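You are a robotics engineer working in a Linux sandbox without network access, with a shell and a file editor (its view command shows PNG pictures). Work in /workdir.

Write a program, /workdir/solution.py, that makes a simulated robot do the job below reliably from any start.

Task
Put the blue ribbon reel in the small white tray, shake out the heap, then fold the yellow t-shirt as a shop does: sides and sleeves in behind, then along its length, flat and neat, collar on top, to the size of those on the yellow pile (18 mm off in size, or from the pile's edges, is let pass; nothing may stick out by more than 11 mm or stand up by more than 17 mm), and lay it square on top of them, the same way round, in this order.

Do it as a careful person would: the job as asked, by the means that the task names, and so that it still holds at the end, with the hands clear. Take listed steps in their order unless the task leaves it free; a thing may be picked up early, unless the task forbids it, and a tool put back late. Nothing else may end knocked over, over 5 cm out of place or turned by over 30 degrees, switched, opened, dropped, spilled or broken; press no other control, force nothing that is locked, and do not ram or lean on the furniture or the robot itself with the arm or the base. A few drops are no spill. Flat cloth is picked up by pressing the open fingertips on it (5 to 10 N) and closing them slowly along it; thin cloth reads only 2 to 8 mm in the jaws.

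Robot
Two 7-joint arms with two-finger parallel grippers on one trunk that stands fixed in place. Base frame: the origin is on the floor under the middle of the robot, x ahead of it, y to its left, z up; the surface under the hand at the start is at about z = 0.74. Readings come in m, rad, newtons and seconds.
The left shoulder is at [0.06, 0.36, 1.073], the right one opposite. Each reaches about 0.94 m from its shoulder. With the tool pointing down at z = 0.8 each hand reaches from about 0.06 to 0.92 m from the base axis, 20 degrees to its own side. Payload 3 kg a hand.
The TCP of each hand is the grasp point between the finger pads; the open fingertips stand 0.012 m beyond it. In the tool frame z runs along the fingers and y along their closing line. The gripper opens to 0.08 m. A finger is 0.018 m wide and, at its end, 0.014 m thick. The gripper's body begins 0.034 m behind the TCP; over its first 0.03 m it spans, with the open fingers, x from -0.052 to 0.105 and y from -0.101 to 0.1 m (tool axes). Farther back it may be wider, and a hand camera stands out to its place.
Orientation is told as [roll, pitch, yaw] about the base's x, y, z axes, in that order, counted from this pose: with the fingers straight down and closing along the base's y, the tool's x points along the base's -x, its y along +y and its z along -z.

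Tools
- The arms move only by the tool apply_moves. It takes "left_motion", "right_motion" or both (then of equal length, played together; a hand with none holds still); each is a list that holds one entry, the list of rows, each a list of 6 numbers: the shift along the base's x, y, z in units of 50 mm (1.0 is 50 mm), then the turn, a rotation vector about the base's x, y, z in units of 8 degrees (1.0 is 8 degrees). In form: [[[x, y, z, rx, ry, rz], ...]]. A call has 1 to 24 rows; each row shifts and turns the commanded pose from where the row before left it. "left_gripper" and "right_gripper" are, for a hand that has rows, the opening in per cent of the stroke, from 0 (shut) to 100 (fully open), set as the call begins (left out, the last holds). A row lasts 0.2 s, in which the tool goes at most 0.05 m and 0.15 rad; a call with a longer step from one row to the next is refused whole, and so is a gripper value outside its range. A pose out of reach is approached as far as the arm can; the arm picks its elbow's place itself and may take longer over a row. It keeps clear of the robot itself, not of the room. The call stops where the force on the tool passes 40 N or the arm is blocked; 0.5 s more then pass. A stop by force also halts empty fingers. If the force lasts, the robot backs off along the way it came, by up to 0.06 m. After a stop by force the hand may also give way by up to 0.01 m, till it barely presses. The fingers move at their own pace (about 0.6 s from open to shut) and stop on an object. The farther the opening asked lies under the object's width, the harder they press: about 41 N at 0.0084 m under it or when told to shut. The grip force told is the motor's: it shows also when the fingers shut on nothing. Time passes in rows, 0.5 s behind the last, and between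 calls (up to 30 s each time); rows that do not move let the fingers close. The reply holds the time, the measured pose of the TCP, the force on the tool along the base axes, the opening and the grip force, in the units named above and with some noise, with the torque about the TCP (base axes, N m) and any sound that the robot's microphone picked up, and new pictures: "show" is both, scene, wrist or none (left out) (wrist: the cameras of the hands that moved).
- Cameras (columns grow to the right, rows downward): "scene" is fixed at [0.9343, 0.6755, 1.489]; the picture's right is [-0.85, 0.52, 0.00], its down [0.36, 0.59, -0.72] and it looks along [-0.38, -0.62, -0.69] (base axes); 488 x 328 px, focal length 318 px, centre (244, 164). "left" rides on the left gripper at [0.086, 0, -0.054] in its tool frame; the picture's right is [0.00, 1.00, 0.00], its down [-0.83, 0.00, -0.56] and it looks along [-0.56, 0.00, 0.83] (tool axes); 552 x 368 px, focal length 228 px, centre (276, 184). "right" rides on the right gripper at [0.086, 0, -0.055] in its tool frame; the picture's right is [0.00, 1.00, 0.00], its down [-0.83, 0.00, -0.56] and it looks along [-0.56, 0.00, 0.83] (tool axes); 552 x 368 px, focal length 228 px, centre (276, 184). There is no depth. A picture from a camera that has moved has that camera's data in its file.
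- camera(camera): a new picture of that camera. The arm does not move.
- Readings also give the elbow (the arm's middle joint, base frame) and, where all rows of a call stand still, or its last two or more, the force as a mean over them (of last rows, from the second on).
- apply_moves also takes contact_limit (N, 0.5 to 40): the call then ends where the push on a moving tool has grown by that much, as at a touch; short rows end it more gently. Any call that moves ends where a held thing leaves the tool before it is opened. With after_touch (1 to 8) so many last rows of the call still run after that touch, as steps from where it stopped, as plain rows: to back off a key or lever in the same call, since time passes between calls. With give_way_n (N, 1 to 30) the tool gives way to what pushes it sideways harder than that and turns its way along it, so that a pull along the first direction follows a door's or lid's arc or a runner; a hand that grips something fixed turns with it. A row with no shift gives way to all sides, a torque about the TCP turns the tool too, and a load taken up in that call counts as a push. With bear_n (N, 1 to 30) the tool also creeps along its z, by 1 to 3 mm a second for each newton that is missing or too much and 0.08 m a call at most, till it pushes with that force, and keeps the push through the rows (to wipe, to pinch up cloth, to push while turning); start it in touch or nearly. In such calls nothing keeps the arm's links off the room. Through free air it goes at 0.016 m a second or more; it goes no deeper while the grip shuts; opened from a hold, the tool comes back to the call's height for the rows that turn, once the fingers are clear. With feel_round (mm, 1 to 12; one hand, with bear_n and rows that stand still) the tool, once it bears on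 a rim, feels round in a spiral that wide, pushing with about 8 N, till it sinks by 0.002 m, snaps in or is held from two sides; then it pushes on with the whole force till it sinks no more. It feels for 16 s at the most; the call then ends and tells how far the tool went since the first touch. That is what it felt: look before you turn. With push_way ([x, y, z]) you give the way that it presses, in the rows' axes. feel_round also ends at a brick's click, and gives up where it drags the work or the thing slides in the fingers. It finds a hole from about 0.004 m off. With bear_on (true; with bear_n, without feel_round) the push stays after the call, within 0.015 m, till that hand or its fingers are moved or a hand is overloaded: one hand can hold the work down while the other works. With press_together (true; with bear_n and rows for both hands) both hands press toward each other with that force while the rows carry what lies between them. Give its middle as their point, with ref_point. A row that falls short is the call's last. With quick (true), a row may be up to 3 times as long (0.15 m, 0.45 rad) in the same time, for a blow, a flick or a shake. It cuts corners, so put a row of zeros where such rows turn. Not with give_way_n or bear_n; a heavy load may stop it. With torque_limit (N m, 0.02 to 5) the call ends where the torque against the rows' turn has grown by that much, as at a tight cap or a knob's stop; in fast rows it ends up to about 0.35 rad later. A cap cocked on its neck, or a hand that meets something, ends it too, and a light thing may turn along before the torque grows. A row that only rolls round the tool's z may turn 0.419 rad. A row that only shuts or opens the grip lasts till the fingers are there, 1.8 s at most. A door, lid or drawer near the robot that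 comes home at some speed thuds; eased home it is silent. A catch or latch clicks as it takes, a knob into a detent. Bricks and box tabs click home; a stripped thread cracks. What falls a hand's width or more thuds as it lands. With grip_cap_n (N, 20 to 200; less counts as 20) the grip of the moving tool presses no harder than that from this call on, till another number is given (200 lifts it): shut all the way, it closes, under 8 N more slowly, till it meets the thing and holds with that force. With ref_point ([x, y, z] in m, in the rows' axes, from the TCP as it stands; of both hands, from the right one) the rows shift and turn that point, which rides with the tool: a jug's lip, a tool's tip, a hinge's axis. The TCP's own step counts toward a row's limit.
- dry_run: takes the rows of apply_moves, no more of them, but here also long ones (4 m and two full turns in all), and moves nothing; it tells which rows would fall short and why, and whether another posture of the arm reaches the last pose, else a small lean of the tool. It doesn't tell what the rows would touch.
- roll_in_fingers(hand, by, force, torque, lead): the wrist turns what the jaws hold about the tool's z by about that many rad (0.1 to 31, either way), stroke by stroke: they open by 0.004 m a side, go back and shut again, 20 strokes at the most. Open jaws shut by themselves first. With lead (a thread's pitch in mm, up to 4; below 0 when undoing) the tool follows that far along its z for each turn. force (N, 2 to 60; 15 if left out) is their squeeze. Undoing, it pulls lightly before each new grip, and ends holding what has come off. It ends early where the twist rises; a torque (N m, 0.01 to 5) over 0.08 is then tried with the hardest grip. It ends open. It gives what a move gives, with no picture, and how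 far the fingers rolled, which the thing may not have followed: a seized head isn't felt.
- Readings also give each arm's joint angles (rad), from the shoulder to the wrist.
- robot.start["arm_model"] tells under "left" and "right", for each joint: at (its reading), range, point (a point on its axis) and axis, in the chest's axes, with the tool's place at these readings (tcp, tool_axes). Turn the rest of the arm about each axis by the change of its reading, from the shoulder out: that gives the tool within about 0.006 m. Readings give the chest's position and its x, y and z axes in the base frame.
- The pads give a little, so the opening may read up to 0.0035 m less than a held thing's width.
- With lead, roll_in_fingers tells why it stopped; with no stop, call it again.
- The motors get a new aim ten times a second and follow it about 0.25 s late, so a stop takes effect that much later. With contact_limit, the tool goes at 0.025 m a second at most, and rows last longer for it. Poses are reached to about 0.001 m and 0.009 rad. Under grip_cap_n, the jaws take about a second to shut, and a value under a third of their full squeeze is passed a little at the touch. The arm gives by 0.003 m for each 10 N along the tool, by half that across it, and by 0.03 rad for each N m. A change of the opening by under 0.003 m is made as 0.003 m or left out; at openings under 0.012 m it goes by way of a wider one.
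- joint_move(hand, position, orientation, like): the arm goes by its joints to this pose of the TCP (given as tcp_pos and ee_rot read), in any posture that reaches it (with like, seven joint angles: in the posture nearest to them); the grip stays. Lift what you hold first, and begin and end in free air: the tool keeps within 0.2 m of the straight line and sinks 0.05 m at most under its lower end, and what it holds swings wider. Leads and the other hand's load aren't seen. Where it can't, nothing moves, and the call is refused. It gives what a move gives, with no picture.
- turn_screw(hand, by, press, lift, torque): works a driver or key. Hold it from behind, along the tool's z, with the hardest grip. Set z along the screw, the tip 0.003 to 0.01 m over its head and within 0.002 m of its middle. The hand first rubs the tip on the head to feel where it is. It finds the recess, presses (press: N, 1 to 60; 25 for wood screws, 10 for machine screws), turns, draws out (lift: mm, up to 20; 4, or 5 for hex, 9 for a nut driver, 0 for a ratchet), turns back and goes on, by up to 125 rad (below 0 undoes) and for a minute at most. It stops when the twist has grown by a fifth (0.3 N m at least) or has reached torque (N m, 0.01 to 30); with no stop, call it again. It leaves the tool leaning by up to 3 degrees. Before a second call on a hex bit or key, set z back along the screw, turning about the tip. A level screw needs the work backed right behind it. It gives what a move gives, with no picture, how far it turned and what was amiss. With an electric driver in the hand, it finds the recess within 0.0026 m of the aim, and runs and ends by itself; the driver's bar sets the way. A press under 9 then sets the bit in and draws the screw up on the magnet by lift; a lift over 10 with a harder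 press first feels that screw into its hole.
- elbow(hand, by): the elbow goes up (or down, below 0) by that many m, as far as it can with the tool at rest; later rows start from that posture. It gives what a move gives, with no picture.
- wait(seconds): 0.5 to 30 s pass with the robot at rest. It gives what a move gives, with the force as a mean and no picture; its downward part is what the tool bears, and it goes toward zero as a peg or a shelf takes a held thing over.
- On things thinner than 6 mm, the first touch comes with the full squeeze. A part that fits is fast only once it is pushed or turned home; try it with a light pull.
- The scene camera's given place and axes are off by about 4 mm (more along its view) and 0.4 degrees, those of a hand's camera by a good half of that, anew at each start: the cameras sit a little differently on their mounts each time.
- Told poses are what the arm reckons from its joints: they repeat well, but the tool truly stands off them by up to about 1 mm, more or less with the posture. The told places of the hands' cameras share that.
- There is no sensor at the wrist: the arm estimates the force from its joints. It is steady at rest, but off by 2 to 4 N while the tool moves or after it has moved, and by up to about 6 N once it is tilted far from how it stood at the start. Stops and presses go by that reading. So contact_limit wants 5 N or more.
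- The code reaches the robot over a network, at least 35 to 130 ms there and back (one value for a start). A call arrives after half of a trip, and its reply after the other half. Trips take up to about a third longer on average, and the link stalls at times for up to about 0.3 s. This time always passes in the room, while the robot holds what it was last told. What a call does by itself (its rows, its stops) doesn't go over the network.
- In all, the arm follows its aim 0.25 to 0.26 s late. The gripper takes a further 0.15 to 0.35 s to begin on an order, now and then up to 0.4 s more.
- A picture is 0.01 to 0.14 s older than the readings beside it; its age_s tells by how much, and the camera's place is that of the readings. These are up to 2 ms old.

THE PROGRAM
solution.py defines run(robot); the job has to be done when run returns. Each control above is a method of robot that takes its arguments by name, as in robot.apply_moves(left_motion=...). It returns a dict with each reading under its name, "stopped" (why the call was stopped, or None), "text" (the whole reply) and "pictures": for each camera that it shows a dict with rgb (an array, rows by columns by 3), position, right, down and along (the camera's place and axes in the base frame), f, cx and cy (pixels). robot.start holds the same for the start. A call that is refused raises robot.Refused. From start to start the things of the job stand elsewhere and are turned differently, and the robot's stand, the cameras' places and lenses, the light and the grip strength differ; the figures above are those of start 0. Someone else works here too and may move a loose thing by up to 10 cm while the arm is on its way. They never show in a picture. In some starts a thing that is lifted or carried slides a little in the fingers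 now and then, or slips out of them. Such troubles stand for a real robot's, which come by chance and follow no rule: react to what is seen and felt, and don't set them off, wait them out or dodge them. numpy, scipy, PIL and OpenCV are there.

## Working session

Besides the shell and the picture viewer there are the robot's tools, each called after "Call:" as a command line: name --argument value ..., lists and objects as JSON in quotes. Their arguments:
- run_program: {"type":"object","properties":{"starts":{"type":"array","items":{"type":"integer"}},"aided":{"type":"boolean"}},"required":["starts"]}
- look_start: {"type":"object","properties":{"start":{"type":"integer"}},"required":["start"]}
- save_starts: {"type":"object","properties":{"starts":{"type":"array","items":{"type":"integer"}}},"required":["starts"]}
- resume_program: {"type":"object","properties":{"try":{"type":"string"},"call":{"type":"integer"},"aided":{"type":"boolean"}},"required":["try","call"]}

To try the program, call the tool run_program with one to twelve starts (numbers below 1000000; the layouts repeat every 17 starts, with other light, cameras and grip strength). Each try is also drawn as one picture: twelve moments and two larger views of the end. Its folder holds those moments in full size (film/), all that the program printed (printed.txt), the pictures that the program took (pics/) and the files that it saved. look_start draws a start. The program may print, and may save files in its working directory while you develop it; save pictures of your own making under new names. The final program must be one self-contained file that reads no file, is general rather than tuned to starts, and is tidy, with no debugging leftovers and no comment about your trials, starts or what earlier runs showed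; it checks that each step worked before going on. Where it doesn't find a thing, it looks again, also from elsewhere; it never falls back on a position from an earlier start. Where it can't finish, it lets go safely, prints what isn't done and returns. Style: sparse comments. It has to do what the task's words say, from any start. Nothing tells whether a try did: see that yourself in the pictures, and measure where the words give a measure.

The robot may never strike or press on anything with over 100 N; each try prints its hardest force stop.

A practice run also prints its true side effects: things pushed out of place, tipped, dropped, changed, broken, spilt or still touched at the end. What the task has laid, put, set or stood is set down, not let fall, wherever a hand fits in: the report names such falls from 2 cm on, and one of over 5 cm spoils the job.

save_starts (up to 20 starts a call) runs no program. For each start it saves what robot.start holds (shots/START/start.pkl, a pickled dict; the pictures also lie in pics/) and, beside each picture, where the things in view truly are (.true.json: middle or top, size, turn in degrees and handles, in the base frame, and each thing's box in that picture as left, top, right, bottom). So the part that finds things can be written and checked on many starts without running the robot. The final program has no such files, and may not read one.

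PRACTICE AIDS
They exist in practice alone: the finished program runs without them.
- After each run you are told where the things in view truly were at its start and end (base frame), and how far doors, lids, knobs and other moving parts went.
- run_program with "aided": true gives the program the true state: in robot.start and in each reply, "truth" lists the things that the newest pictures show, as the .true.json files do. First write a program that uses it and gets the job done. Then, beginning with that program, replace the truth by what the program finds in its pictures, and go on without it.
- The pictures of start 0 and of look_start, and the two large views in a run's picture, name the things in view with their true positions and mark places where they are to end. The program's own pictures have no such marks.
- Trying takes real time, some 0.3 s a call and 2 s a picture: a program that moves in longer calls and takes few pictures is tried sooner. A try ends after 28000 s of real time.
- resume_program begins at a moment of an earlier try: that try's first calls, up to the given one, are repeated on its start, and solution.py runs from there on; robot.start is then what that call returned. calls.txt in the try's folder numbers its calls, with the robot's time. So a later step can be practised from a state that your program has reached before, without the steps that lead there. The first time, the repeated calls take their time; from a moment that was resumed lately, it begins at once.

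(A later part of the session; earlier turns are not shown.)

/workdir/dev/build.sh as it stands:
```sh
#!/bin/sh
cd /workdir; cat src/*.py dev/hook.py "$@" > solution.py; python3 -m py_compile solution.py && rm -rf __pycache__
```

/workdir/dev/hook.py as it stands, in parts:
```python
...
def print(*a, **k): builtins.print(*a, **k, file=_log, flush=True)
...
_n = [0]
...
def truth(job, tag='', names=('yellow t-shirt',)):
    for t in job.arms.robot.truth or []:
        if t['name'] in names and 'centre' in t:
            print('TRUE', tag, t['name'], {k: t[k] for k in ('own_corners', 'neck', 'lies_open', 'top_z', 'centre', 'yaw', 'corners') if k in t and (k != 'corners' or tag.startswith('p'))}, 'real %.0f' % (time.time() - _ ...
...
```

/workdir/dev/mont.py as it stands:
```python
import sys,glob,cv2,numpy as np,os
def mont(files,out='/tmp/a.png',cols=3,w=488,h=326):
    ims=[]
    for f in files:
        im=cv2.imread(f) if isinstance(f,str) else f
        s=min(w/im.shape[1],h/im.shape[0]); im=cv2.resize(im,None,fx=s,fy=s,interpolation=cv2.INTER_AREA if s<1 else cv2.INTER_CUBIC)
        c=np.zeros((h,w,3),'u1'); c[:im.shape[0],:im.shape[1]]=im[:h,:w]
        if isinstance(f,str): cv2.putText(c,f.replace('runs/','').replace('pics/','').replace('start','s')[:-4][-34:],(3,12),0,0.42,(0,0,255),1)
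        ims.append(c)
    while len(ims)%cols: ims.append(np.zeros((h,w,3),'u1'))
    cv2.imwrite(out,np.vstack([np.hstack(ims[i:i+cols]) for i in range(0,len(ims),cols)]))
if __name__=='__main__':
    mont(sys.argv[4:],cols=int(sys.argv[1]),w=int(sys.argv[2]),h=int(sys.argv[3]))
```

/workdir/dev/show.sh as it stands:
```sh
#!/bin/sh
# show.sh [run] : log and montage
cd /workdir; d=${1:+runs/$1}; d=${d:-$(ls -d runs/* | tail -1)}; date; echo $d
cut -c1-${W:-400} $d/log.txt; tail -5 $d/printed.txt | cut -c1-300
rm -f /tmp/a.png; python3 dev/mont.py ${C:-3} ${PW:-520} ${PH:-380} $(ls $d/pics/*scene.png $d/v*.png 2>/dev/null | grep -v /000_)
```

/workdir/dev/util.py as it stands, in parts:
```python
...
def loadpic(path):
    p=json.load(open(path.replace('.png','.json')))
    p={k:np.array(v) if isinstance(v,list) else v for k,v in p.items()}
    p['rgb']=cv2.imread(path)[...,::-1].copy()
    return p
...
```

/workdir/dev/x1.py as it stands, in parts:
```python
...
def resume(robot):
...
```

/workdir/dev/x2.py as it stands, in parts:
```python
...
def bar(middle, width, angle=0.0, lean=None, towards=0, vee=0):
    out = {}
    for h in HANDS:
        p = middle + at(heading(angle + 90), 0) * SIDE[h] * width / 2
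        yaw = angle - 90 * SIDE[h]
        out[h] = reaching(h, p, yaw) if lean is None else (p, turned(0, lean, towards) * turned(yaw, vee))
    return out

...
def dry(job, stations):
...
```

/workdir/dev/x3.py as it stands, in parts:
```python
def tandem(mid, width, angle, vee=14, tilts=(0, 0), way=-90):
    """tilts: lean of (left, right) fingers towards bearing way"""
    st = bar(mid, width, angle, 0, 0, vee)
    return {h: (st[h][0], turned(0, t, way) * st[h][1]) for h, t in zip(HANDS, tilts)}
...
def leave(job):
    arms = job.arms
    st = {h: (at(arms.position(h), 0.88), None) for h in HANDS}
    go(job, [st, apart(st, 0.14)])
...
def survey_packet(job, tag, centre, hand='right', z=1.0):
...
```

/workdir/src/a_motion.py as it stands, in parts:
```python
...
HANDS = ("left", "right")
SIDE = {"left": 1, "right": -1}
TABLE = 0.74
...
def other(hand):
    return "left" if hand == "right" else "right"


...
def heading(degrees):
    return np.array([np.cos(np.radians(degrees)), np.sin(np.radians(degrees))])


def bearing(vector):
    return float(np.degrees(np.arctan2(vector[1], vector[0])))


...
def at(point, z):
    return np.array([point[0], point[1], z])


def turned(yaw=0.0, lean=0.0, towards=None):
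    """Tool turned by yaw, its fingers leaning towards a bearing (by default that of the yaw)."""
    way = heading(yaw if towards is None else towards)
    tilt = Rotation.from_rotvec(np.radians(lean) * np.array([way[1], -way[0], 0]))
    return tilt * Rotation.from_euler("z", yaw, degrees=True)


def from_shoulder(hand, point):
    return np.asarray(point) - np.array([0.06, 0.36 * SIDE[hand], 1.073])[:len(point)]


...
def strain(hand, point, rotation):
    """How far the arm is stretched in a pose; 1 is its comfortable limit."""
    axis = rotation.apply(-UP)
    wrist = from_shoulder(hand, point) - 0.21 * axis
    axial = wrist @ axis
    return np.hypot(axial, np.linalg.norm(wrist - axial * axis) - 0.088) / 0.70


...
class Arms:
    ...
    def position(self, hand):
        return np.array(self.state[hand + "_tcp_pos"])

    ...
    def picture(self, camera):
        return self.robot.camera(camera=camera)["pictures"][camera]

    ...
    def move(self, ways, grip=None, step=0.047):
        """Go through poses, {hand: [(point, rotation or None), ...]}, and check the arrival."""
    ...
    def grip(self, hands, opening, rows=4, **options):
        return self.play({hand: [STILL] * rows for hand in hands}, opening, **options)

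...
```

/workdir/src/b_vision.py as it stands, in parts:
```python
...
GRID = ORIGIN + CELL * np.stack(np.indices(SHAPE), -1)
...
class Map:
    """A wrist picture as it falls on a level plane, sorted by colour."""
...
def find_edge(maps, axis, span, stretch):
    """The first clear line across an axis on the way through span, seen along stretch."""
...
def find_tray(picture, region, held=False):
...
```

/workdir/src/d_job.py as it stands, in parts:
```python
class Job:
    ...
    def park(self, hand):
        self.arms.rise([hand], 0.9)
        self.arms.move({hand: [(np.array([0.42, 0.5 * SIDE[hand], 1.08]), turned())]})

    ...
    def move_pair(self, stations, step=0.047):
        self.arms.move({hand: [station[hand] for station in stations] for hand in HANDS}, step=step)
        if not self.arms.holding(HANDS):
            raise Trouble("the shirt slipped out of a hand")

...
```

```bash
cd /workdir && dev/show.sh; d=$(ls -d runs/* | tail -1); ls $d/pics; python3 dev/mont.py 3 520 380 $d/pics/*scene.png $(ls $d/pics/*right.png | tail -3 | head -2)
```

```text
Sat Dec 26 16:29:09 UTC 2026
runs/026_start9
  #1 t=337.5 wait {'seconds': 0.5} [0.061, 0.371, 1.399] [0.0349, -0.4091, 1.3949]
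  #168 t=343.8 {'left_gripper': 80.0, 'right_gripper': 80.0} l [0.479, 0.033, 1.031] [-6, -14, 1] F[-0.6, 0.6, -1.8] g0.0640 r [0.655, -0.282, 1.03] [6, -14, 179] F[0.1, 2.0, -0.5] g0.0637  
  #169 t=346.6 {'left_gripper': 80.0, 'right_gripper': 80.0} l [0.479, -0.127, 0.871] [-6, -14, 1] F[-0.1, 1.7, -0.6] g0.0640 r [0.656, -0.124, 0.87] [6, -14, 179] F[-0.2, 0.4, -0.1] g0.0637  
  #170 t=348.6 {'left_gripper': 80.0, 'right_gripper': 80.0} l [0.47, -0.121, 0.784] [-6, -14, 1] F[0.1, -0.4, -0.7] g0.0640 r [0.662, -0.121, 0.784] [6, -14, 179] F[0.4, -0.1, -0.6] g0.0637  
  #171 t=351.4 {'bear_n': 10} l [0.476, -0.124, 0.76] [-7, -14, 1] F[-1.9, 1.9, 8.6] g0.0638 r [0.656, -0.123, 0.758] [6, -14, 179] F[-0.1, -0.3, 10.5] g0.0634  
  #172 t=357.6 {'bear_n': 10, 'left_gripper': 0.0, 'right_gripper': 0.0} l [0.477, -0.126, 0.762] [-7, -14, 1] F[-2.2, -1.1, 9.9] g0.0083 r [0.657, -0.124, 0.76] [6, -13, 178] F[2.1, 0.1, 9.9] g0.0099  
  #173 t=0.0 camera {'camera': 'scene'}
  #174 t=360.8 {} l [0.476, -0.183, 1.014] [-8, -14, 2] F[-0.4, 0.3, -1.0] g0.0077 r [0.654, -0.185, 1.014] [-9, -14, -178] F[-0.5, 1.8, 0.5] g0.0094  
  #175 t=0.0 camera {'camera': 'scene'}
  #176 t=364.3 {} l [0.451, 0.059, 1.03] [0, -14, -90] F[-0.8, -0.9, -0.9] g0.0074 r [0.451, -0.12, 1.03] [0, -14, 90] F[2.0, -1.0, -0.9] g0.0090  
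  #177 t=0.0 camera {'camera': 'scene'}
  #178 t=368.6 {} l [0.68, 0.06, 0.778] [0, -14, -90] F[0.0, 0.7, -0.7] g0.0074 r [0.68, -0.119, 0.778] [0, -14, 90] F[-2.1, -1.8, 0.0] g0.0090  
  #179 t=0.0 camera {'camera': 'scene'}
  #180 t=370.6 {'left_gripper': 40.0, 'right_gripper': 40.0} l [0.68, 0.06, 0.778] [0, -14, -90] F[0.0, 0.6, -0.6] g0.0323 r [0.68, -0.119, 0.778] [0, -14, 90] F[-1.4, -1.6, -0.1] g0.0318  
  #181 t=372.0 {} l [0.725, 0.06, 0.828] [0, -14, -90] F[-0.2, 1.9, -1.7] g0.0323 r [0.725, -0.119, 0.828] [0, -14, 90] F[-1.6, -3.3, -0.3] g0.0318  
  #182 t=373.6 {} l [0.725, 0.199, 0.88] [0, -14, -90] F[-0.6, 0.0, -0.9] g0.0323 r [0.724, -0.26, 0.881] [0, -14, 90] F[-0.1, 2.3, 1.4] g0.0318  
  #183 t=374.6 {} l [0.724, 0.2, 0.899] [0, -14, -90] F[0.0, 0.0, -1.1] g0.0323  
  #184 t=377.6 {} l [0.42, 0.499, 1.081] [0, 0, 0] F[-0.6, -0.9, -2.1] g0.0323  
  #185 t=380.7 {'right_gripper': 100.0} r [0.59, -0.08, 1.001] [0, 10, 0] F[0.6, 2.0, -0.1] g0.0798  
  #186 t=0.0 camera {'camera': 'right'}
  #187 t=382.1 {'right_gripper': 100.0} r [0.59, 0.019, 1.0] [0, 10, 0] F[-0.6, -1.6, 0.5] g0.0798  
  #188 t=0.0 camera {'camera': 'right'}
TRUE p packet yellow t-shirt {'own_corners': [[0.58, -0.169, 0.742], [0.705, -0.098, 0.752], [0.671, -0.031, 0.741], [0.641, -0.066, 0.76]], 'neck': [0.689, -0.005, 0.742], 'lies_open': 0.28, 'top_z': 0.783, 'centre': [0.605, -0.047, 0.757], 'corners': [[0.512, 0.064, 0.753], [0.513, -0.151, 0.765], [0.721, -0.132, 0.744], [0.711, 0.082, 0.741]]} real 357
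  #189 t=383.6 {'right_gripper': 100.0} r [0.62, -0.03, 0.899] [0, 0, 0] F[0.1, 1.5, -1.1] g0.0798  
  #190 t=0.0 camera {'camera': 'right'}
208_right.json
208_right.png
216_scene.json
216_scene.png
218_scene.json
218_scene.png
220_scene.json
220_scene.png
222_scene.json
222_scene.png
229_right.json
229_right.png
231_right.json
231_right.png
233_right.json
233_right.png
```

View /tmp/a.png

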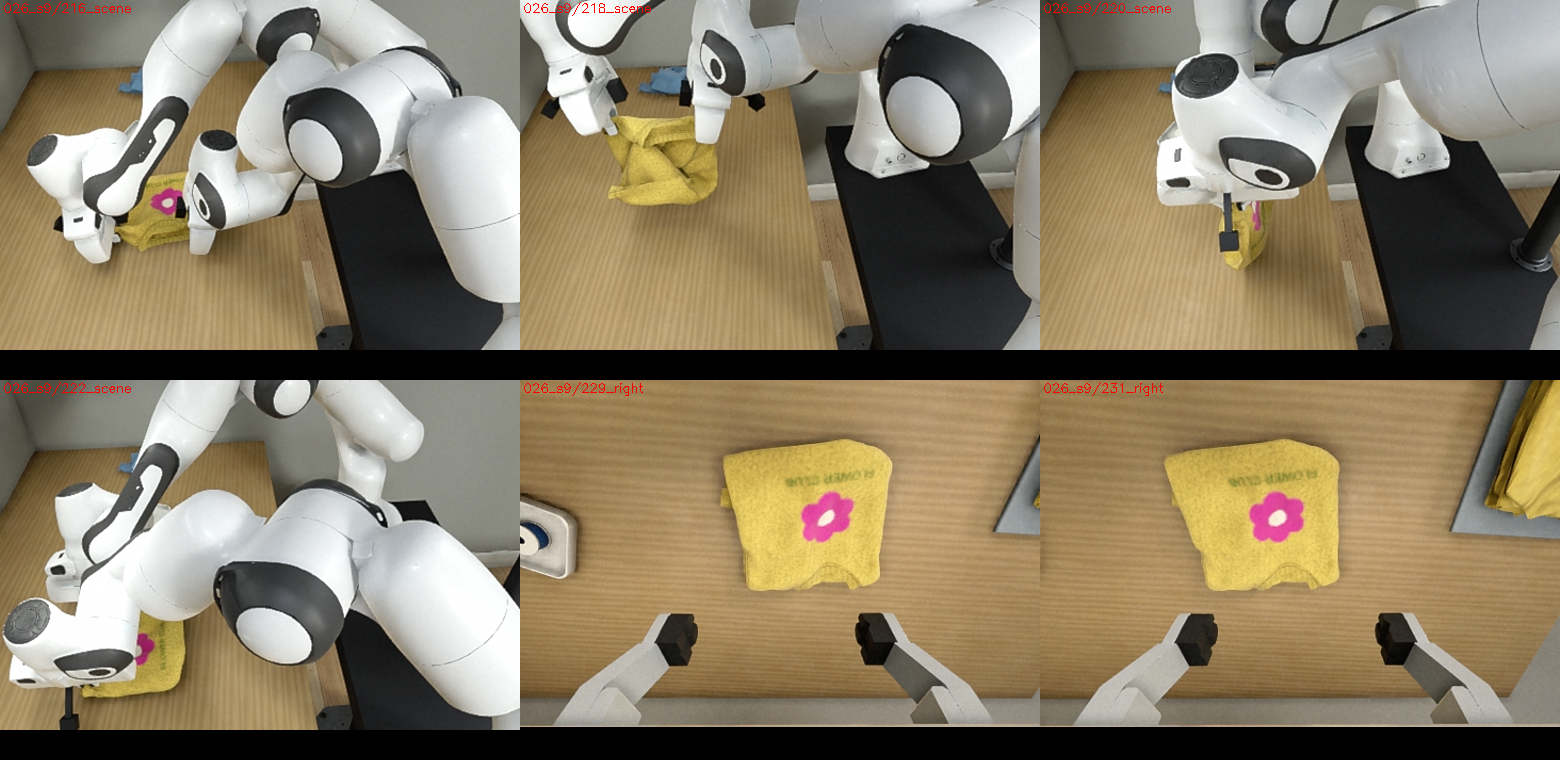

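```bash
cd /workdir && cat > dev/e26.py <<'EOF'
def run(robot):
    job = resume(robot); arms = job.arms; _n[0] += 147
    try:
        centre = np.array([0.573, -0.195])
        def st(c, a, z=0.785):
            k = a / 90
            return tandem(at(c - 0.11 * heading(a), z), 0.177, a, 14, (10 * k, -8 * k))
        job.move_pair([st(centre, a) for a in (90, 75, 60, 45, 30, 15, 0)], 0.02)
        arms.picture('scene')
        job.move_pair([st(centre + [0, 0.18], 0)], 0.02)
        arms.picture('scene')
        job.move_pair([st(centre + [0.16, 0.18], 0)], 0.02)
        arms.picture('scene')
        arms.grip(HANDS, 40)
        u = np.array([-1.0, 0])
        arms.move({h: [(arms.position(h) + at(u * 0.02, 0.005), None), (arms.position(h) + at(u * 0.02, 0.05), None)] for h in HANDS}, step=0.03)
        leave(job)
        survey_packet(job, 'packet', centre + [0.16, 0.18])
    except Trouble as t:
        print('TROUBLE', t); arms.picture('scene')
EOF
dev/build.sh dev/x1.py dev/x2.py dev/x3.py dev/e26.py
```

```text
(no output)
```

Call:
resume_program --try "024_start9" --call 147 --aided true

```text
start 9: the program ran to its end; ended at 335 s after 16 calls; force stops 0; side effects: tee board was pushed out of place; picture: runs/027_start9/film.png
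truly, at the start (base frame, m): blue ribbon reel middle [0.393, 0.111, 0.8], turned -94.0 degrees; small white tray top [0.628, -0.473, 0.744], turned -113.0 degrees; yellow t-shirt middle [0.504, -0.203, 0.776], its own corners (two of the hem, then the upper outer ends) [[0.431, -0.199, 0.743], [0.516, -0.181, 0.76], [0.52, -0.304, 0.741], [0.45, -0.126, 0.741]], the middle of its top edge [0.597, -0.251, 0.742], 17% lying open; folded yellow t-shirt middle [0.459, 0.105, 0.779], turned -94.0 degrees; grey pile mat middle [0.463, 0.105, 0.744], turned -94.0 degrees; small white tray middle [0.628, -0.473, 0.75], turned -113.0 degrees; blue linen napkin middle [0.627, -0.76, 0.76], its own corners [[0.615, -0.762, 0.741], [0.555, -0.816, 0.741], [0.644, -0.792, 0.787], [0.743, -0.737, 0.741]], 16% lying open
truly, at the end (base frame, m): blue ribbon reel middle [0.629, -0.476, 0.755], turned -156.0 degrees; small white tray top [0.628, -0.473, 0.744], turned -113.0 degrees; yellow t-shirt middle [0.615, -0.049, 0.757], its own corners (two of the hem, then the upper outer ends) [[0.664, -0.049, 0.742], [0.636, -0.165, 0.745], [0.644, -0.08, 0.748], [0.619, -0.095, 0.751]], the middle of its top edge [0.723, -0.095, 0.742], 26% lying open; folded yellow t-shirt middle [0.479, 0.396, 0.779], turned -93.0 degrees; folded yellow t-shirt middle [0.485, 0.395, 0.758], turned -95.0 degrees; grey pile mat middle [0.483, 0.396, 0.744], turned -94.0 degrees
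```

```bash
cd /workdir && dev/show.sh; d=$(ls -d runs/* | tail -1); ls $d/pics; python3 dev/stereo.py 0.733 -0.015 0.74 $(ls $d/pics/*right.png | tail -3 | head -2); cp /tmp/a.png /tmp/s.png; python3 dev/mont.py 3 520 380 $d/pics/*scene.png $(ls $d/pics/*right.png | tail -3 | head -2) /tmp/s.png
```

```text
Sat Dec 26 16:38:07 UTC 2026
runs/027_start9
  #1 t=311.3 wait {'seconds': 0.5} [0.2119, 0.085, 1.1622] [0.3217, -0.2667, 1.2441]
  #149 t=315.7 {} l [0.464, -0.106, 0.785] [0, -14, -90] F[-2.3, -0.7, -0.5] g0.0064 r [0.463, -0.284, 0.785] [0, -14, 90] F[-0.3, -0.8, -1.1] g0.0034  
  #150 t=0.0 camera {'camera': 'scene'}
  #151 t=318.5 {} l [0.462, 0.073, 0.785] [0, -14, -90] F[-0.6, -1.6, -0.6] g0.0066 r [0.464, -0.103, 0.784] [0, -14, 90] F[0.6, 1.1, 1.8] g0.0034  
  #152 t=0.0 camera {'camera': 'scene'}
  #153 t=321.1 {} l [0.623, 0.074, 0.785] [0, -14, -90] F[-0.2, 0.3, -1.8] g0.0064 r [0.622, -0.104, 0.786] [0, -14, 90] F[-2.5, 0.3, 0.2] g0.0034  
  #154 t=0.0 camera {'camera': 'scene'}
  #155 t=323.3 {'left_gripper': 40.0, 'right_gripper': 40.0} l [0.623, 0.074, 0.784] [0, -14, -90] F[-0.1, -0.1, -1.9] g0.0323 r [0.622, -0.104, 0.786] [0, -14, 90] F[-2.2, 0.2, -0.5] g0.0323  
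  #156 t=324.5 {} l [0.603, 0.074, 0.835] [0, -14, -90] F[-1.7, 0.4, -1.0] g0.0323 r [0.602, -0.104, 0.835] [0, -14, 90] F[0.0, -1.7, 1.4] g0.0323  
  #157 t=325.9 {} l [0.603, 0.214, 0.88] [0, -14, -90] F[-0.3, -0.5, -1.6] g0.0323 r [0.602, -0.244, 0.88] [0, -14, 90] F[-0.3, -1.6, 0.3] g0.0323  
  #158 t=326.9 {} l [0.603, 0.214, 0.9] [0, -14, -90] F[0.0, 0.7, -2.3] g0.0323  
  #159 t=329.9 {} l [0.42, 0.5, 1.08] [0, 0, 0] F[-1.5, -2.0, -1.2] g0.0323  
  #160 t=333.2 {'right_gripper': 100.0} r [0.752, -0.065, 1.0] [0, 10, 0] F[-0.4, 0.8, -0.4] g0.0800  
  #161 t=0.0 camera {'camera': 'right'}
  #162 t=334.5 {'right_gripper': 100.0} r [0.753, -0.052, 1.0] [0, 10, 0] F[-2.3, 0.8, -0.2] g0.0800  right hand out of reach, approached as far as the arm can: row 1 (row 1: the arm is stretched; short by 0.02 m and 0.0 rad)
TROUBLE the right hand did not arrive
  #163 t=0.0 camera {'camera': 'scene'}
189_scene.json
189_scene.png
191_scene.json
191_scene.png
193_scene.json
193_scene.png
200_right.json
200_right.png
202_scene.json
202_scene.pngTraceback (most recent call last):
  File "/workdir/dev/stereo.py", line 35, in <module>
    im=report(ps,np.array([float(sys.argv[1]),float(sys.argv[2])]),float(sys.argv[3]))
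  File "/workdir/dev/stereo.py", line 24, in report
    X,Y,H,q,rgb=stereo(ps,centre,zs=np.arange(base-0.012,base+0.06,0.001))
                ~~~~~~^^^^^^^^^^^^^^^^^^^^^^^^^^^^^^^^^^^^^^^^^^^^^^^^^^^^
  File "/workdir/dev/stereo.py", line 19, in stereo
    vol.append(s/n)
               ~^~
ZeroDivisionError: division by zero
```

View /tmp/a.png

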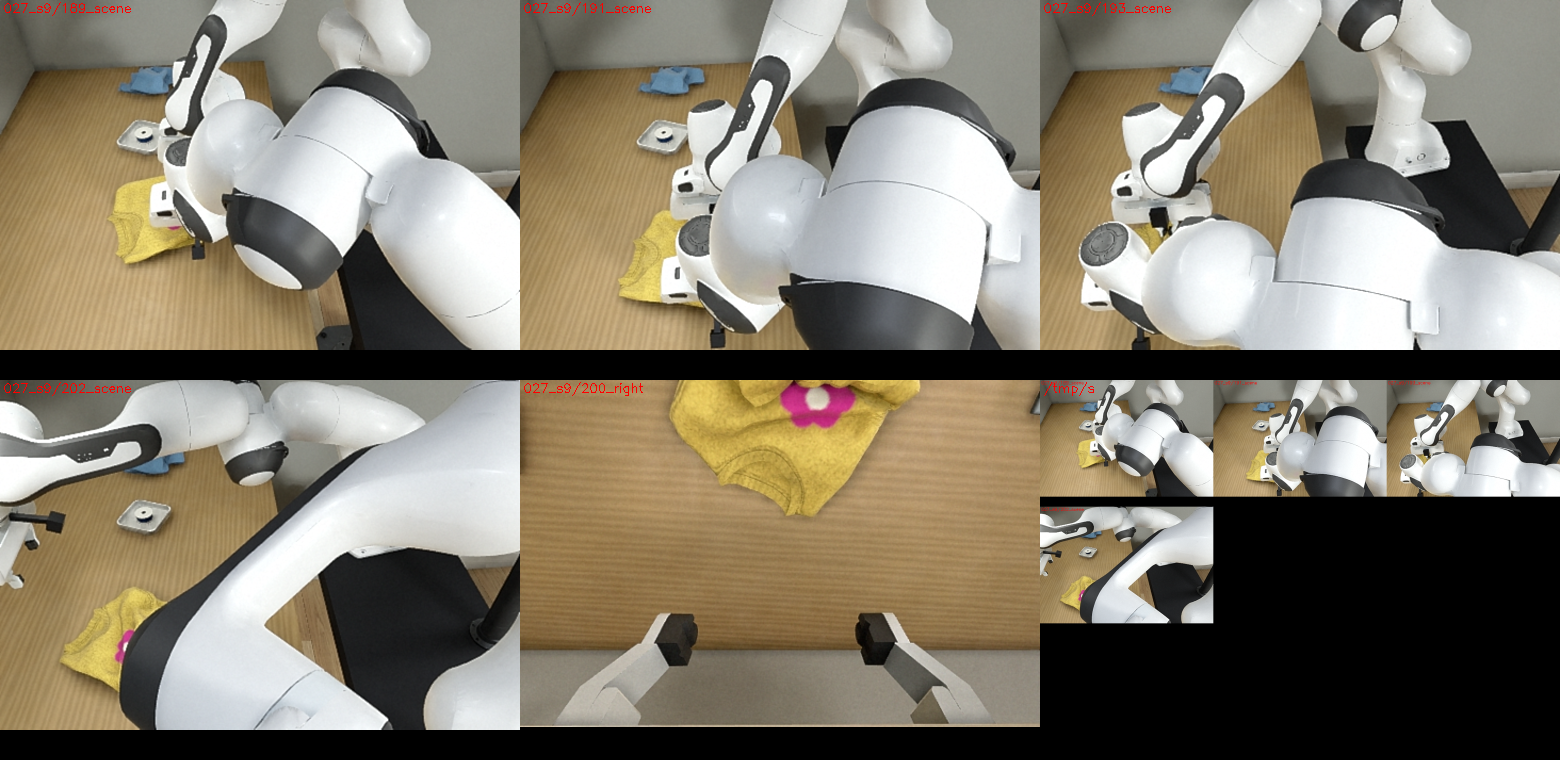

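```bash
cd /workdir && cat >> dev/x3.py <<'EOF'
def holdbar(mid, width, angle, vee=14, own=0):
    out = {}
    for h, (p, r) in bar(mid, width, angle, 0, 0, vee).items():
        r = turned(0, own, -90 * SIDE[h]) * r
        way = bearing(from_shoulder(h, p))
        for lean in range(0, 50, 2):
            q = turned(0, lean, way) * r
            if strain(h, p, q) < 0.97: break
        out[h] = p, q
    return out
def stereo_pair(job, tag, centre, hand, z=1.0):
    arms = job.arms
    job.park(other(hand))
    for d in ((0, -0.05), (0, 0.05)):
        arms.move({hand: [(at(centre + d + np.array([0.0, 0]), z), turned(0, -10))]}, 100)
        arms.picture(hand)
    truth(job, 'p ' + tag, ('yellow t-shirt', 'folded yellow t-shirt'))
EOF
cat > dev/e27.py <<'EOF'
def run(robot):
    job = resume(robot); arms = job.arms; _n[0] += 147
    try:
        def st(x, y, z, a): return holdbar(np.array([x, y, z]), 0.177, a, 14, 8 * abs(a) / 90)
        A = [st(0.573, -0.27, 0.86, 90), st(0.58, -0.23, 0.895, 90), st(0.6, -0.18, 0.895, 60), st(0.61, -0.11, 0.895, 20), st(0.61, -0.02, 0.895, -10)]
        B = [st(0.61, 0.15, 0.895, -20), st(0.61, 0.33, 0.895, -15), st(0.60, 0.41, 0.895, 10)]
        Cc = [st(0.52, 0.40, 0.895, 0), st(0.43, 0.398, 0.87, -3), st(0.369, 0.401, 0.832, -3)]
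        dry(job, A + B + Cc)
        for part in (A, B, Cc):
            job.move_pair(part, 0.025)
            arms.picture('scene'); arms.picture('right')
        arms.grip(HANDS, 40)
        u = np.array([-1.0, 0])
        arms.move({h: [(arms.position(h) + at(u * 0.02, 0.005), None), (arms.position(h) + at(u * 0.02, 0.08), None)] for h in HANDS}, step=0.03)
        arms.move({'right': [(np.array([0.42, 0.0, 1.0]), turned(30))]})
        stereo_pair(job, 'packet', np.array([0.479, 0.396]), 'left', 1.05)
    except Trouble as t:
        print('TROUBLE', t); arms.picture('scene')
EOF
dev/build.sh dev/x1.py dev/x2.py dev/x3.py dev/e27.py
```

```text
(no output)
```

Call:
resume_program --try "024_start9" --call 147 --aided true

```text
start 9: the program ran to its end; ended at 340 s after 19 calls; force stops 0; side effects: tee board was pushed out of place; picture: runs/028_start9/film.png
truly, at the start (base frame, m): blue ribbon reel middle [0.393, 0.111, 0.8], turned -94.0 degrees; small white tray top [0.628, -0.473, 0.744], turned -113.0 degrees; yellow t-shirt middle [0.504, -0.203, 0.776], its own corners (two of the hem, then the upper outer ends) [[0.431, -0.199, 0.743], [0.516, -0.181, 0.76], [0.52, -0.304, 0.741], [0.45, -0.126, 0.741]], the middle of its top edge [0.597, -0.251, 0.742], 17% lying open; folded yellow t-shirt middle [0.459, 0.105, 0.779], turned -94.0 degrees; grey pile mat middle [0.463, 0.105, 0.744], turned -94.0 degrees; small white tray middle [0.628, -0.473, 0.75], turned -113.0 degrees; blue linen napkin middle [0.627, -0.76, 0.76], its own corners [[0.615, -0.762, 0.741], [0.555, -0.816, 0.741], [0.644, -0.792, 0.787], [0.743, -0.737, 0.741]], 16% lying open
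truly, at the end (base frame, m): blue ribbon reel middle [0.629, -0.476, 0.755], turned -156.0 degrees; small white tray top [0.628, -0.473, 0.744], turned -113.0 degrees; yellow t-shirt middle [0.465, 0.388, 0.806], its own corners (two of the hem, then the upper outer ends) [[0.568, 0.381, 0.799], [0.562, 0.291, 0.799], [0.531, 0.383, 0.821], [0.503, 0.366, 0.815]], the middle of its top edge [0.591, 0.41, 0.797], 25% lying open; folded yellow t-shirt middle [0.479, 0.396, 0.779], turned -93.0 degrees; grey pile mat middle [0.483, 0.396, 0.744], turned -94.0 degrees; small white tray middle [0.628, -0.473, 0.75], turned -113.0 degrees
```

```bash
cd /workdir && dev/show.sh; d=$(ls -d runs/* | tail -1); ls $d/pics | grep png; python3 dev/stereo.py 0.479 0.396 0.789 $(ls $d/pics/*left.png | tail -2); cp /tmp/a.png /tmp/s.png; python3 dev/mont.py 3 520 350 $d/pics/*scene.png $(ls $d/pics/*right.png | tail -3) $(ls $d/pics/*left.png | tail -2) /tmp/s.png
```

```text
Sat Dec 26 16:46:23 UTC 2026
runs/028_start9
  #1 t=311.3 wait {'seconds': 0.5} [0.2119, 0.085, 1.1622] [0.3217, -0.2667, 1.2441]
dry every row is in reach
  #150 t=316.4 {} l [0.626, 0.068, 0.895] [0, -15, -100] F[-0.7, 0.4, -1.1] g0.0062 r [0.594, -0.107, 0.895] [0, -15, 80] F[-0.1, -0.2, 2.8] g0.0034  
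  #151 t=0.0 camera {'camera': 'scene'}
  #152 t=0.0 camera {'camera': 'right'}
  #153 t=322.3 {} l [0.585, 0.497, 0.895] [0, -15, -80] F[0.4, -1.0, -0.8] g0.0045 r [0.616, 0.322, 0.895] [-31, -35, 114] F[1.1, -0.3, -1.1] g0.0034  
  #154 t=0.0 camera {'camera': 'scene'}
  #155 t=0.0 camera {'camera': 'right'}
  #156 t=325.6 {} l [0.373, 0.489, 0.832] [0, -14, -93] F[1.4, -0.2, -0.9] g0.0045 r [0.365, 0.312, 0.832] [0, -14, 87] F[-0.4, 0.5, -0.6] g0.0034  
  #157 t=0.0 camera {'camera': 'scene'}
  #158 t=0.0 camera {'camera': 'right'}
  #159 t=327.9 {'left_gripper': 40.0, 'right_gripper': 40.0} l [0.373, 0.489, 0.832] [0, -14, -93] F[0.8, 0.0, -1.1] g0.0323 r [0.364, 0.313, 0.832] [0, -14, 87] F[-0.6, 0.5, -0.4] g0.0323  
  #160 t=329.8 {} l [0.354, 0.49, 0.912] [0, -14, -93] F[-2.1, -0.9, -1.9] g0.0323 r [0.344, 0.313, 0.912] [0, -14, 87] F[0.6, -0.1, 1.0] g0.0323  
  #161 t=332.0 {} r [0.419, 0.002, 1.001] [0, 0, 30] F[1.8, 1.8, 0.6] g0.0323  
  #162 t=335.6 {} r [0.422, -0.502, 1.08] [0, 0, 0] F[-0.9, -0.3, 1.1] g0.0323  
  #163 t=338.8 {'left_gripper': 100.0} l [0.479, 0.345, 1.05] [0, 10, 0] F[-1.5, -0.5, -1.1] g0.0800  
  #164 t=0.0 camera {'camera': 'left'} None None
  #165 t=340.2 {'left_gripper': 100.0} l [0.479, 0.446, 1.05] [0, 10, 0] F[-1.1, -0.2, 0.8] g0.0800  
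  #166 t=0.0 camera {'camera': 'left'} None None
TRUE p packet yellow t-shirt {'own_corners': [[0.568, 0.381, 0.799], [0.562, 0.291, 0.799], [0.531, 0.383, 0.821], [0.503, 0.366, 0.815]], 'neck': [0.591, 0.41, 0.797], 'lies_open': 0.25, 'top_z': 0.835, 'centre': [0.465, 0.388, 0.806], 'corners': [[0.353, 0.302, 0.801], [0.561, 0.27, 0.807], [0.587, 0.416, 0.792], [0.365, 0.503, 0.808]]} real 247
TRUE p packet folded yellow t-shirt {'centre': [0.479, 0.396, 0.779], 'yaw': -93.0} real 247
TRUE p packet folded yellow t-shirt {'centre': [0.485, 0.395, 0.758], 'yaw': -95.0} real 247
191_scene.png
192_right.png
194_scene.png
195_right.png
197_scene.png
198_right.png
204_left.png
206_left.png
 h p10/50/75/90/99 [18 30 39 45 51]
```

View /tmp/a.png

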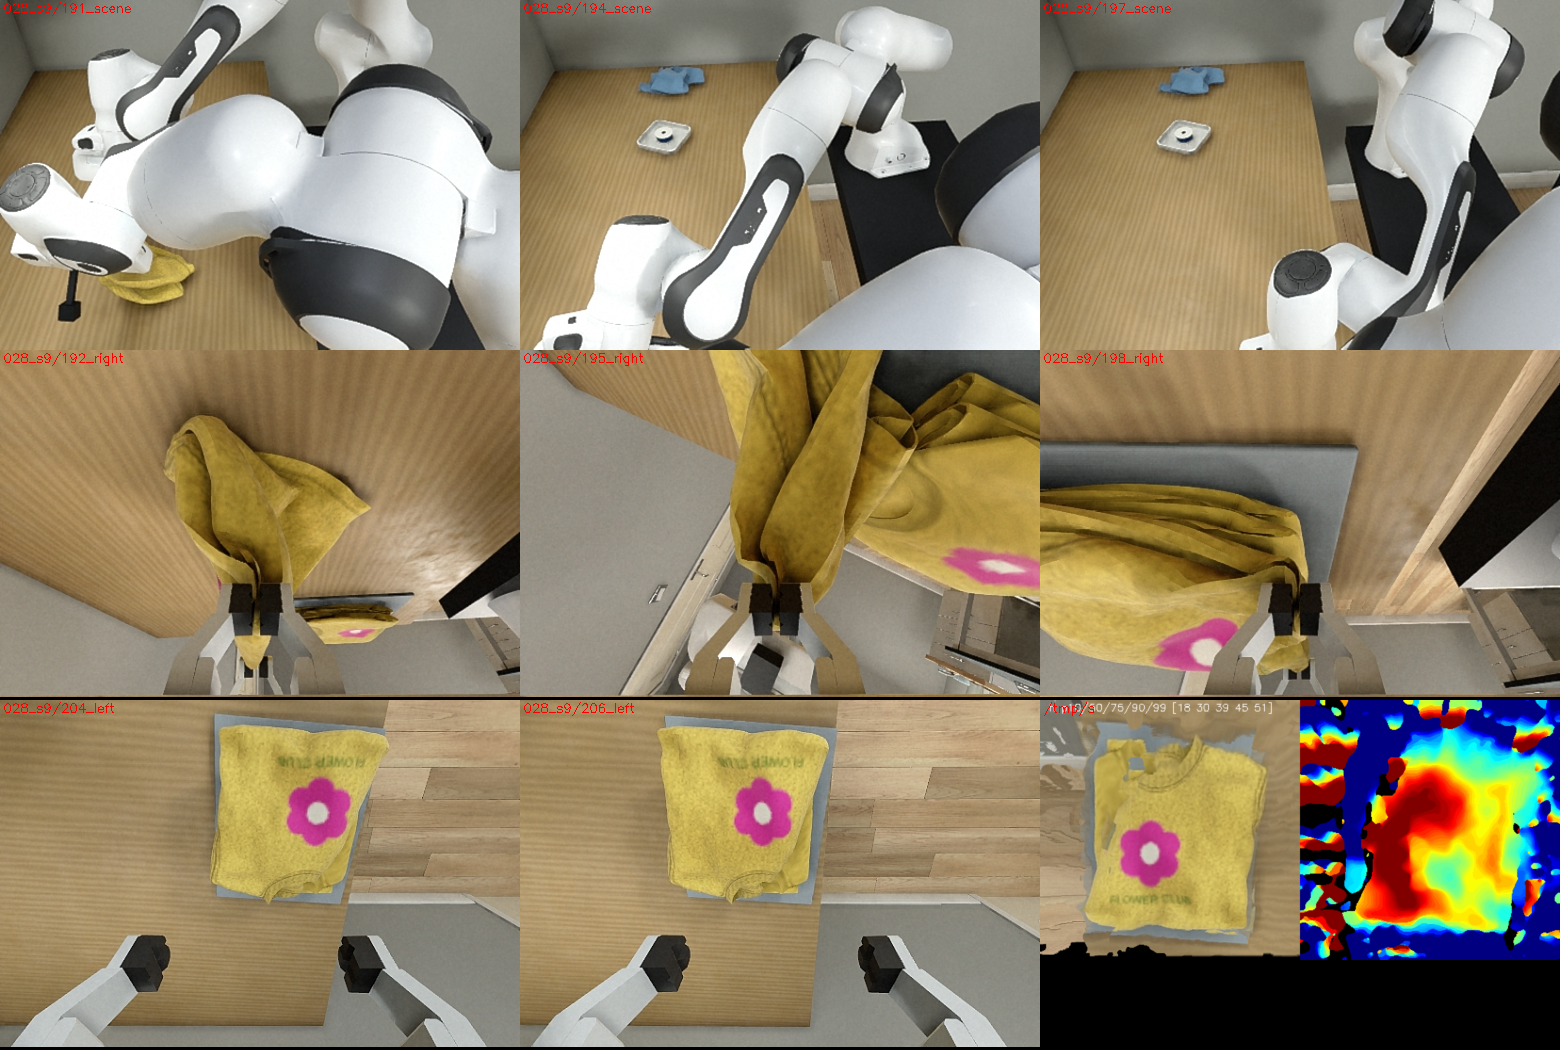

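```bash
cd /workdir && cat dev/t_survey.py; cat dev/kin.py; python3 - <<'EOF'
import json,glob
for s in range(17):
    T={}
    for f in glob.glob(f'shots/{s}/pics/*.true.json'):
        for t in json.load(open(f))['things']:
            if 'centre' in t: T[t['name']]=t
    g=lambda n: T[n]['centre'][:2] if n in T else None
    tray=g('small white tray')
    print(s,'tray',tray,'near~%.2f left~%.2f'%(tray[0]-.39,tray[1]+1) if tray else '','mat',g('grey pile mat'),round(T['grey pile mat']['yaw']+90),'heap',g('yellow t-shirt'),[ (n,t['centre'][:2]) for n,t in T.items() if n not in('small white tray','grey pile mat','yellow t-shirt','folded yellow t-shirt','blue ribbon reel')])
EOF
grep -h "^0\.[0-9]* 0\.[0-9]* Box" runs/*/log.txt | cut -c1-90 | sort | uniq | head -30
```

```text
import sys,json,pickle,time; sys.path.insert(0,'/workdir/dev')
from util import loadpic
exec(open('src/a_motion.py').read()+open('src/b_vision.py').read())
for s in (0,1,2,3,8,9,10,11,12,14,15,16):
    P=[loadpic(f'runs/011_start{s}/pics/00{i}_{h}.png') for i,h in ((2,'left'),(3,'right'))]
    t=time.process_time()
    r=[find_pile(p) for p in P]
    print(s,*[x and (x[0].centre.round(3),round(x[0].yaw),x[0].size.round(3),x[1].centre.round(3),round(x[1].yaw),x[1].size.round(3)) for x in r],sep='\n   ')
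    mat=[x for x in r if x][0][0]; M=[Map(p,TABLE) for p in P]
    left=find_edge(M,1,(mat.centre[1]+0.17,0.8),(mat.centre[0]-0.15,mat.centre[0]+0.5))
    near=find_edge(M,0,(mat.centre[0],0.15),(-0.6,left))
    reg=(GRID[...,0]>near)&(GRID[...,0]<near+0.7)&(GRID[...,1]<left)
    print('   left %.3f near %.3f (%.3f)'%(left,near,mat.centre[0]-near),'reel',[find_reel(p,PILE_TOP+0.022,reg) for p in P],'tray',[find_tray(p,reg) for p in P][1],round(time.process_time()-t,2))
import numpy as np, pickle
from scipy.spatial.transform import Rotation as Rot
from scipy.optimize import least_squares
S=pickle.load(open('/workdir/shots/0/start.pkl','rb'))
R0=np.diag([-1.,1,-1])
def rod(a,t):
    K=np.array([[0,-a[2],a[1]],[a[2],0,-a[0]],[-a[1],a[0],0]]); return np.eye(3)+np.sin(t)*K+(1-np.cos(t))*K@K
class Arm:
    def __init__(s,h):
        m=S['arm_model'][h]; s.at=np.array(m['at']); s.lim=np.array(m['range']); s.p=np.array(m['point'])+[0,0,1.073]
        s.a=np.array(m['axis']); s.a/=np.linalg.norm(s.a,axis=1)[:,None]; s.tcp=np.array(m['tcp'])+[0,0,1.073]; s.R=np.array(m['tool_axes']).T
    def fk(s,q):
        R=np.eye(3);t=np.zeros(3);P=[];A=[]
        for i in range(7):
            P.append(R@s.p[i]+t);A.append(R@s.a[i])
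            Q=rod(s.a[i],q[i]-s.at[i]); t=t+R@(s.p[i]-Q@s.p[i]); R=R@Q
        return R@s.tcp+t,R@s.R,np.array(P),np.array(A)
    def ik(s,p,R,q=None,it=150):
        q=s.at.copy() if q is None else q.copy(); Rt=R.as_matrix()@R0
        for k in range(it):
            x,Rc,P,A=s.fk(q); e=np.r_[p-x,0.3*Rot.from_matrix(Rt@Rc.T).as_rotvec()]
            if np.linalg.norm(e)<3e-4: break
            J=np.vstack([np.cross(A,x-P).T,0.3*A.T])
            w=np.clip(np.minimum(q-s.lim[:,0],s.lim[:,1]-q)/0.3,0.02,1)
            g=J.T@e; w=np.where((g>0)==(q<s.lim.mean(1)),1,w)
            dq=w*(J.T@np.linalg.solve((J*w)@J.T+1e-3*np.eye(6),e)); dq*=min(1,0.2/np.abs(dq).max())
            q=np.clip(q+dq,s.lim[:,0]+0.03,s.lim[:,1]-0.03)
        return q,np.linalg.norm(e)
def rpy(r=0,p=0,y=0): return Rot.from_euler('xyz',[r,p,y],degrees=True)
def lean(az,t,yaw=0):
    a=np.radians(az); return Rot.from_rotvec(np.radians(t)*np.array([np.sin(a),-np.cos(a),0]))*rpy(0,0,yaw)
if __name__=='__main__':
    L=Arm('left')
    for z,t in [(0.752,0),(0.752,20),(0.752,35),(0.752,50),(1.0,0),(1.0,35),(1.3,0),(1.3,45),(1.4,60),(1.4,90)]:
        ok=[]
        for r in np.arange(0.2,1.05,0.02):
            q,e=L.ik(np.array([0.06+r,0.36,z]),lean(0,t))
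            if e<1e-3: ok.append(r)
        print(z,t,min(ok),max(ok))
0 tray [0.671, -0.472] near~0.28 left~0.53 mat [0.525, 0.065] -3 heap [0.749, 0.419] []
1 tray None  mat [0.582, 0.033] 14 heap [0.808, 0.372] []
2 tray None  mat [0.48, 0.142] 2 heap [0.602, 0.465] []
3 tray [0.639, -0.71] near~0.25 left~0.29 mat [0.468, -0.206] 18 heap [0.707, 0.171] []
4 tray None  mat [0.526, 0.087] 12 heap [0.758, 0.426] []
5 tray None  mat [0.556, 0.129] -7 heap [0.742, 0.422] []
6 tray [0.715, -0.345] near~0.32 left~0.66 mat [0.537, 0.222] 0 heap [0.745, 0.526] []
7 tray None  mat [0.583, 0.083] -10 heap [0.722, 0.375] []
8 tray None  mat [0.469, 0.182] -9 heap [0.701, 0.466] []
9 tray [0.628, -0.473] near~0.24 left~0.53 mat [0.463, 0.105] -4 heap [0.504, -0.203] [('blue linen napkin', [0.627, -0.76])]
10 tray None  mat [0.621, 0.025] -23 heap [0.794, 0.329] []
11 tray None  mat [0.611, 0.093] -10 heap [0.794, 0.368] []
12 tray None  mat [0.61, 0.097] 19 heap [0.654, -0.253] []
13 tray None  mat [0.55, 0.201] -8 heap [0.746, 0.473] []
14 tray None  mat [0.546, 0.091] -15 heap [0.734, 0.428] []
15 tray None  mat [0.581, -0.152] -1 heap [0.806, 0.17] []
16 tray None  mat [0.599, -0.003] 26 heap [0.8, 0.366] []
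0.24200000000000002 0.28200000000000003 Box(centre=array([ 0.47311756, -0.20424236]), yaw=
0.25 0.28200000000000003 Box(centre=array([ 0.47346936, -0.20465501]), yaw=17.878679275512
0.252 0.534 Box(centre=array([0.46513353, 0.10390292]), yaw=-4.014183044433594, size=array
0.29600000000000004 0.532 Box(centre=array([0.52481541, 0.06467692]), yaw=-3.1798095703125
0.29600000000000004 0.532 Box(centre=array([0.5249457 , 0.06385973]), yaw=-2.7263107299804
0.35 0.43000000000000016 Box(centre=array([0.62173412, 0.0306869 ]), yaw=-23.0968322753906
0.35 0.43000000000000016 Box(centre=array([0.62185986, 0.03083581]), yaw=-22.9540939331054
0.35 0.482 Box(centre=array([ 0.60269709, -0.00692587]), yaw=26.053495407104492, size=arra
```

```bash
cd /workdir && cat > /tmp/t.py <<'EOF'
exec(open('/workdir/dev/off.py').read())
for s in (0,1,2,3,8,9,10,11,12,14,15,16):
    P=[loadpic(f'runs/011_start{s}/pics/00{i}_{h}.png') for i,h in ((2,'left'),(3,'right'))]
    mat=[x for x in map(find_pile,P) if x][0][0]; M=[Map(p,TABLE) for p in P]
    left=find_edge(M,1,(mat.centre[1]+0.17,0.8),(mat.centre[0]-0.15,mat.centre[0]+0.5))
    near=find_edge(M,0,(mat.centre[0],0.15),(-0.6,left))
    reg=(GRID[...,0]>near)&(GRID[...,0]<near+0.7)&(GRID[...,1]<left)
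    t=find_tray(P[1],reg)
    print(s,'left %.3f near %.3f'%(left,near),'mat',mat.centre.round(3),round(mat.yaw),'tray',t and (t.centre.round(3),round(t.yaw)))
EOF
python3 /tmp/t.py
```

```text
0 left 0.532 near 0.296 mat [0.524 0.064] -3 tray (array([ 0.666, -0.47 ]), 38)
1 left 0.480 near 0.352 mat [0.585 0.025] 14 tray (array([ 0.729, -0.494]), 16)
2 left 0.578 near 0.244 mat [0.482 0.138] 2 tray (array([ 0.651, -0.438]), -24)
3 left 0.282 near 0.242 mat [ 0.472 -0.219] 18 tray (array([ 0.642, -0.709]), 27)
8 left 0.580 near 0.246 mat [0.47 0.18] -9 tray (array([ 0.637, -0.456]), 15)
9 left 0.534 near 0.250 mat [0.464 0.104] -4 tray (array([ 0.63 , -0.475]), -23)
10 left 0.430 near 0.350 mat [0.622 0.031] -23 tray (array([ 0.717, -0.566]), 34)
11 left 0.482 near 0.352 mat [0.609 0.093] -10 tray (array([ 0.735, -0.534]), 4)
12 left 0.484 near 0.400 mat [0.611 0.097] 18 tray None
14 left 0.532 near 0.298 mat [0.548 0.092] -14 tray (array([ 0.676, -0.528]), 4)
15 left 0.282 near 0.346 mat [ 0.579 -0.161] 0 tray (array([ 0.727, -0.79 ]), 20)
16 left 0.480 near 0.350 mat [ 0.604 -0.009] 26 tray (array([ 0.732, -0.529]), -30)
```

```bash
cd /workdir && ls runs/01[2-9]*/v*.png runs/020*/v*.png | tr '\n' ' '; python3 dev/mont.py 5 312 250 $(ls runs/015*/v*round*.png runs/013*/v*round*.png | head -25)
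```

```text
runs/012_start0/v026_heap.png runs/012_start9/v026_heap.png runs/013_start0/v027_heap.png runs/013_start3/v027_heap.png runs/013_start9/v027_heap.png runs/015_start10/v026_heap.png runs/015_start16/v026_heap.png runs/015_start16/v045_round0.png runs/015_start3/v026_heap.png runs/015_start3/v046_round0.png runs/015_start3/v062_round1.png runs/015_start3/v078_round2.png runs/015_start3/v094_round3.png runs/015_start9/v030_heap.png runs/015_start9/v050_round0.png runs/015_start9/v066_round1.png runs/015_start9/v082_round2.png runs/015_start9/v098_round3.png runs/017_start9/v086_begin.png runs/017_start9/v102_laid.png runs/017_start9/v114_side1.png runs/017_start9/v126_side-1.png runs/018_start9/v086_begin.png runs/019_start9/v086_begin.png runs/019_start9/v100_side1.png runs/019_start9/v114_side1.png runs/020_start9/v120_begin.png runs/020_start9/v135_side2.png ls: cannot access 'runs/013*/v*round*.png': No such file or directory
```

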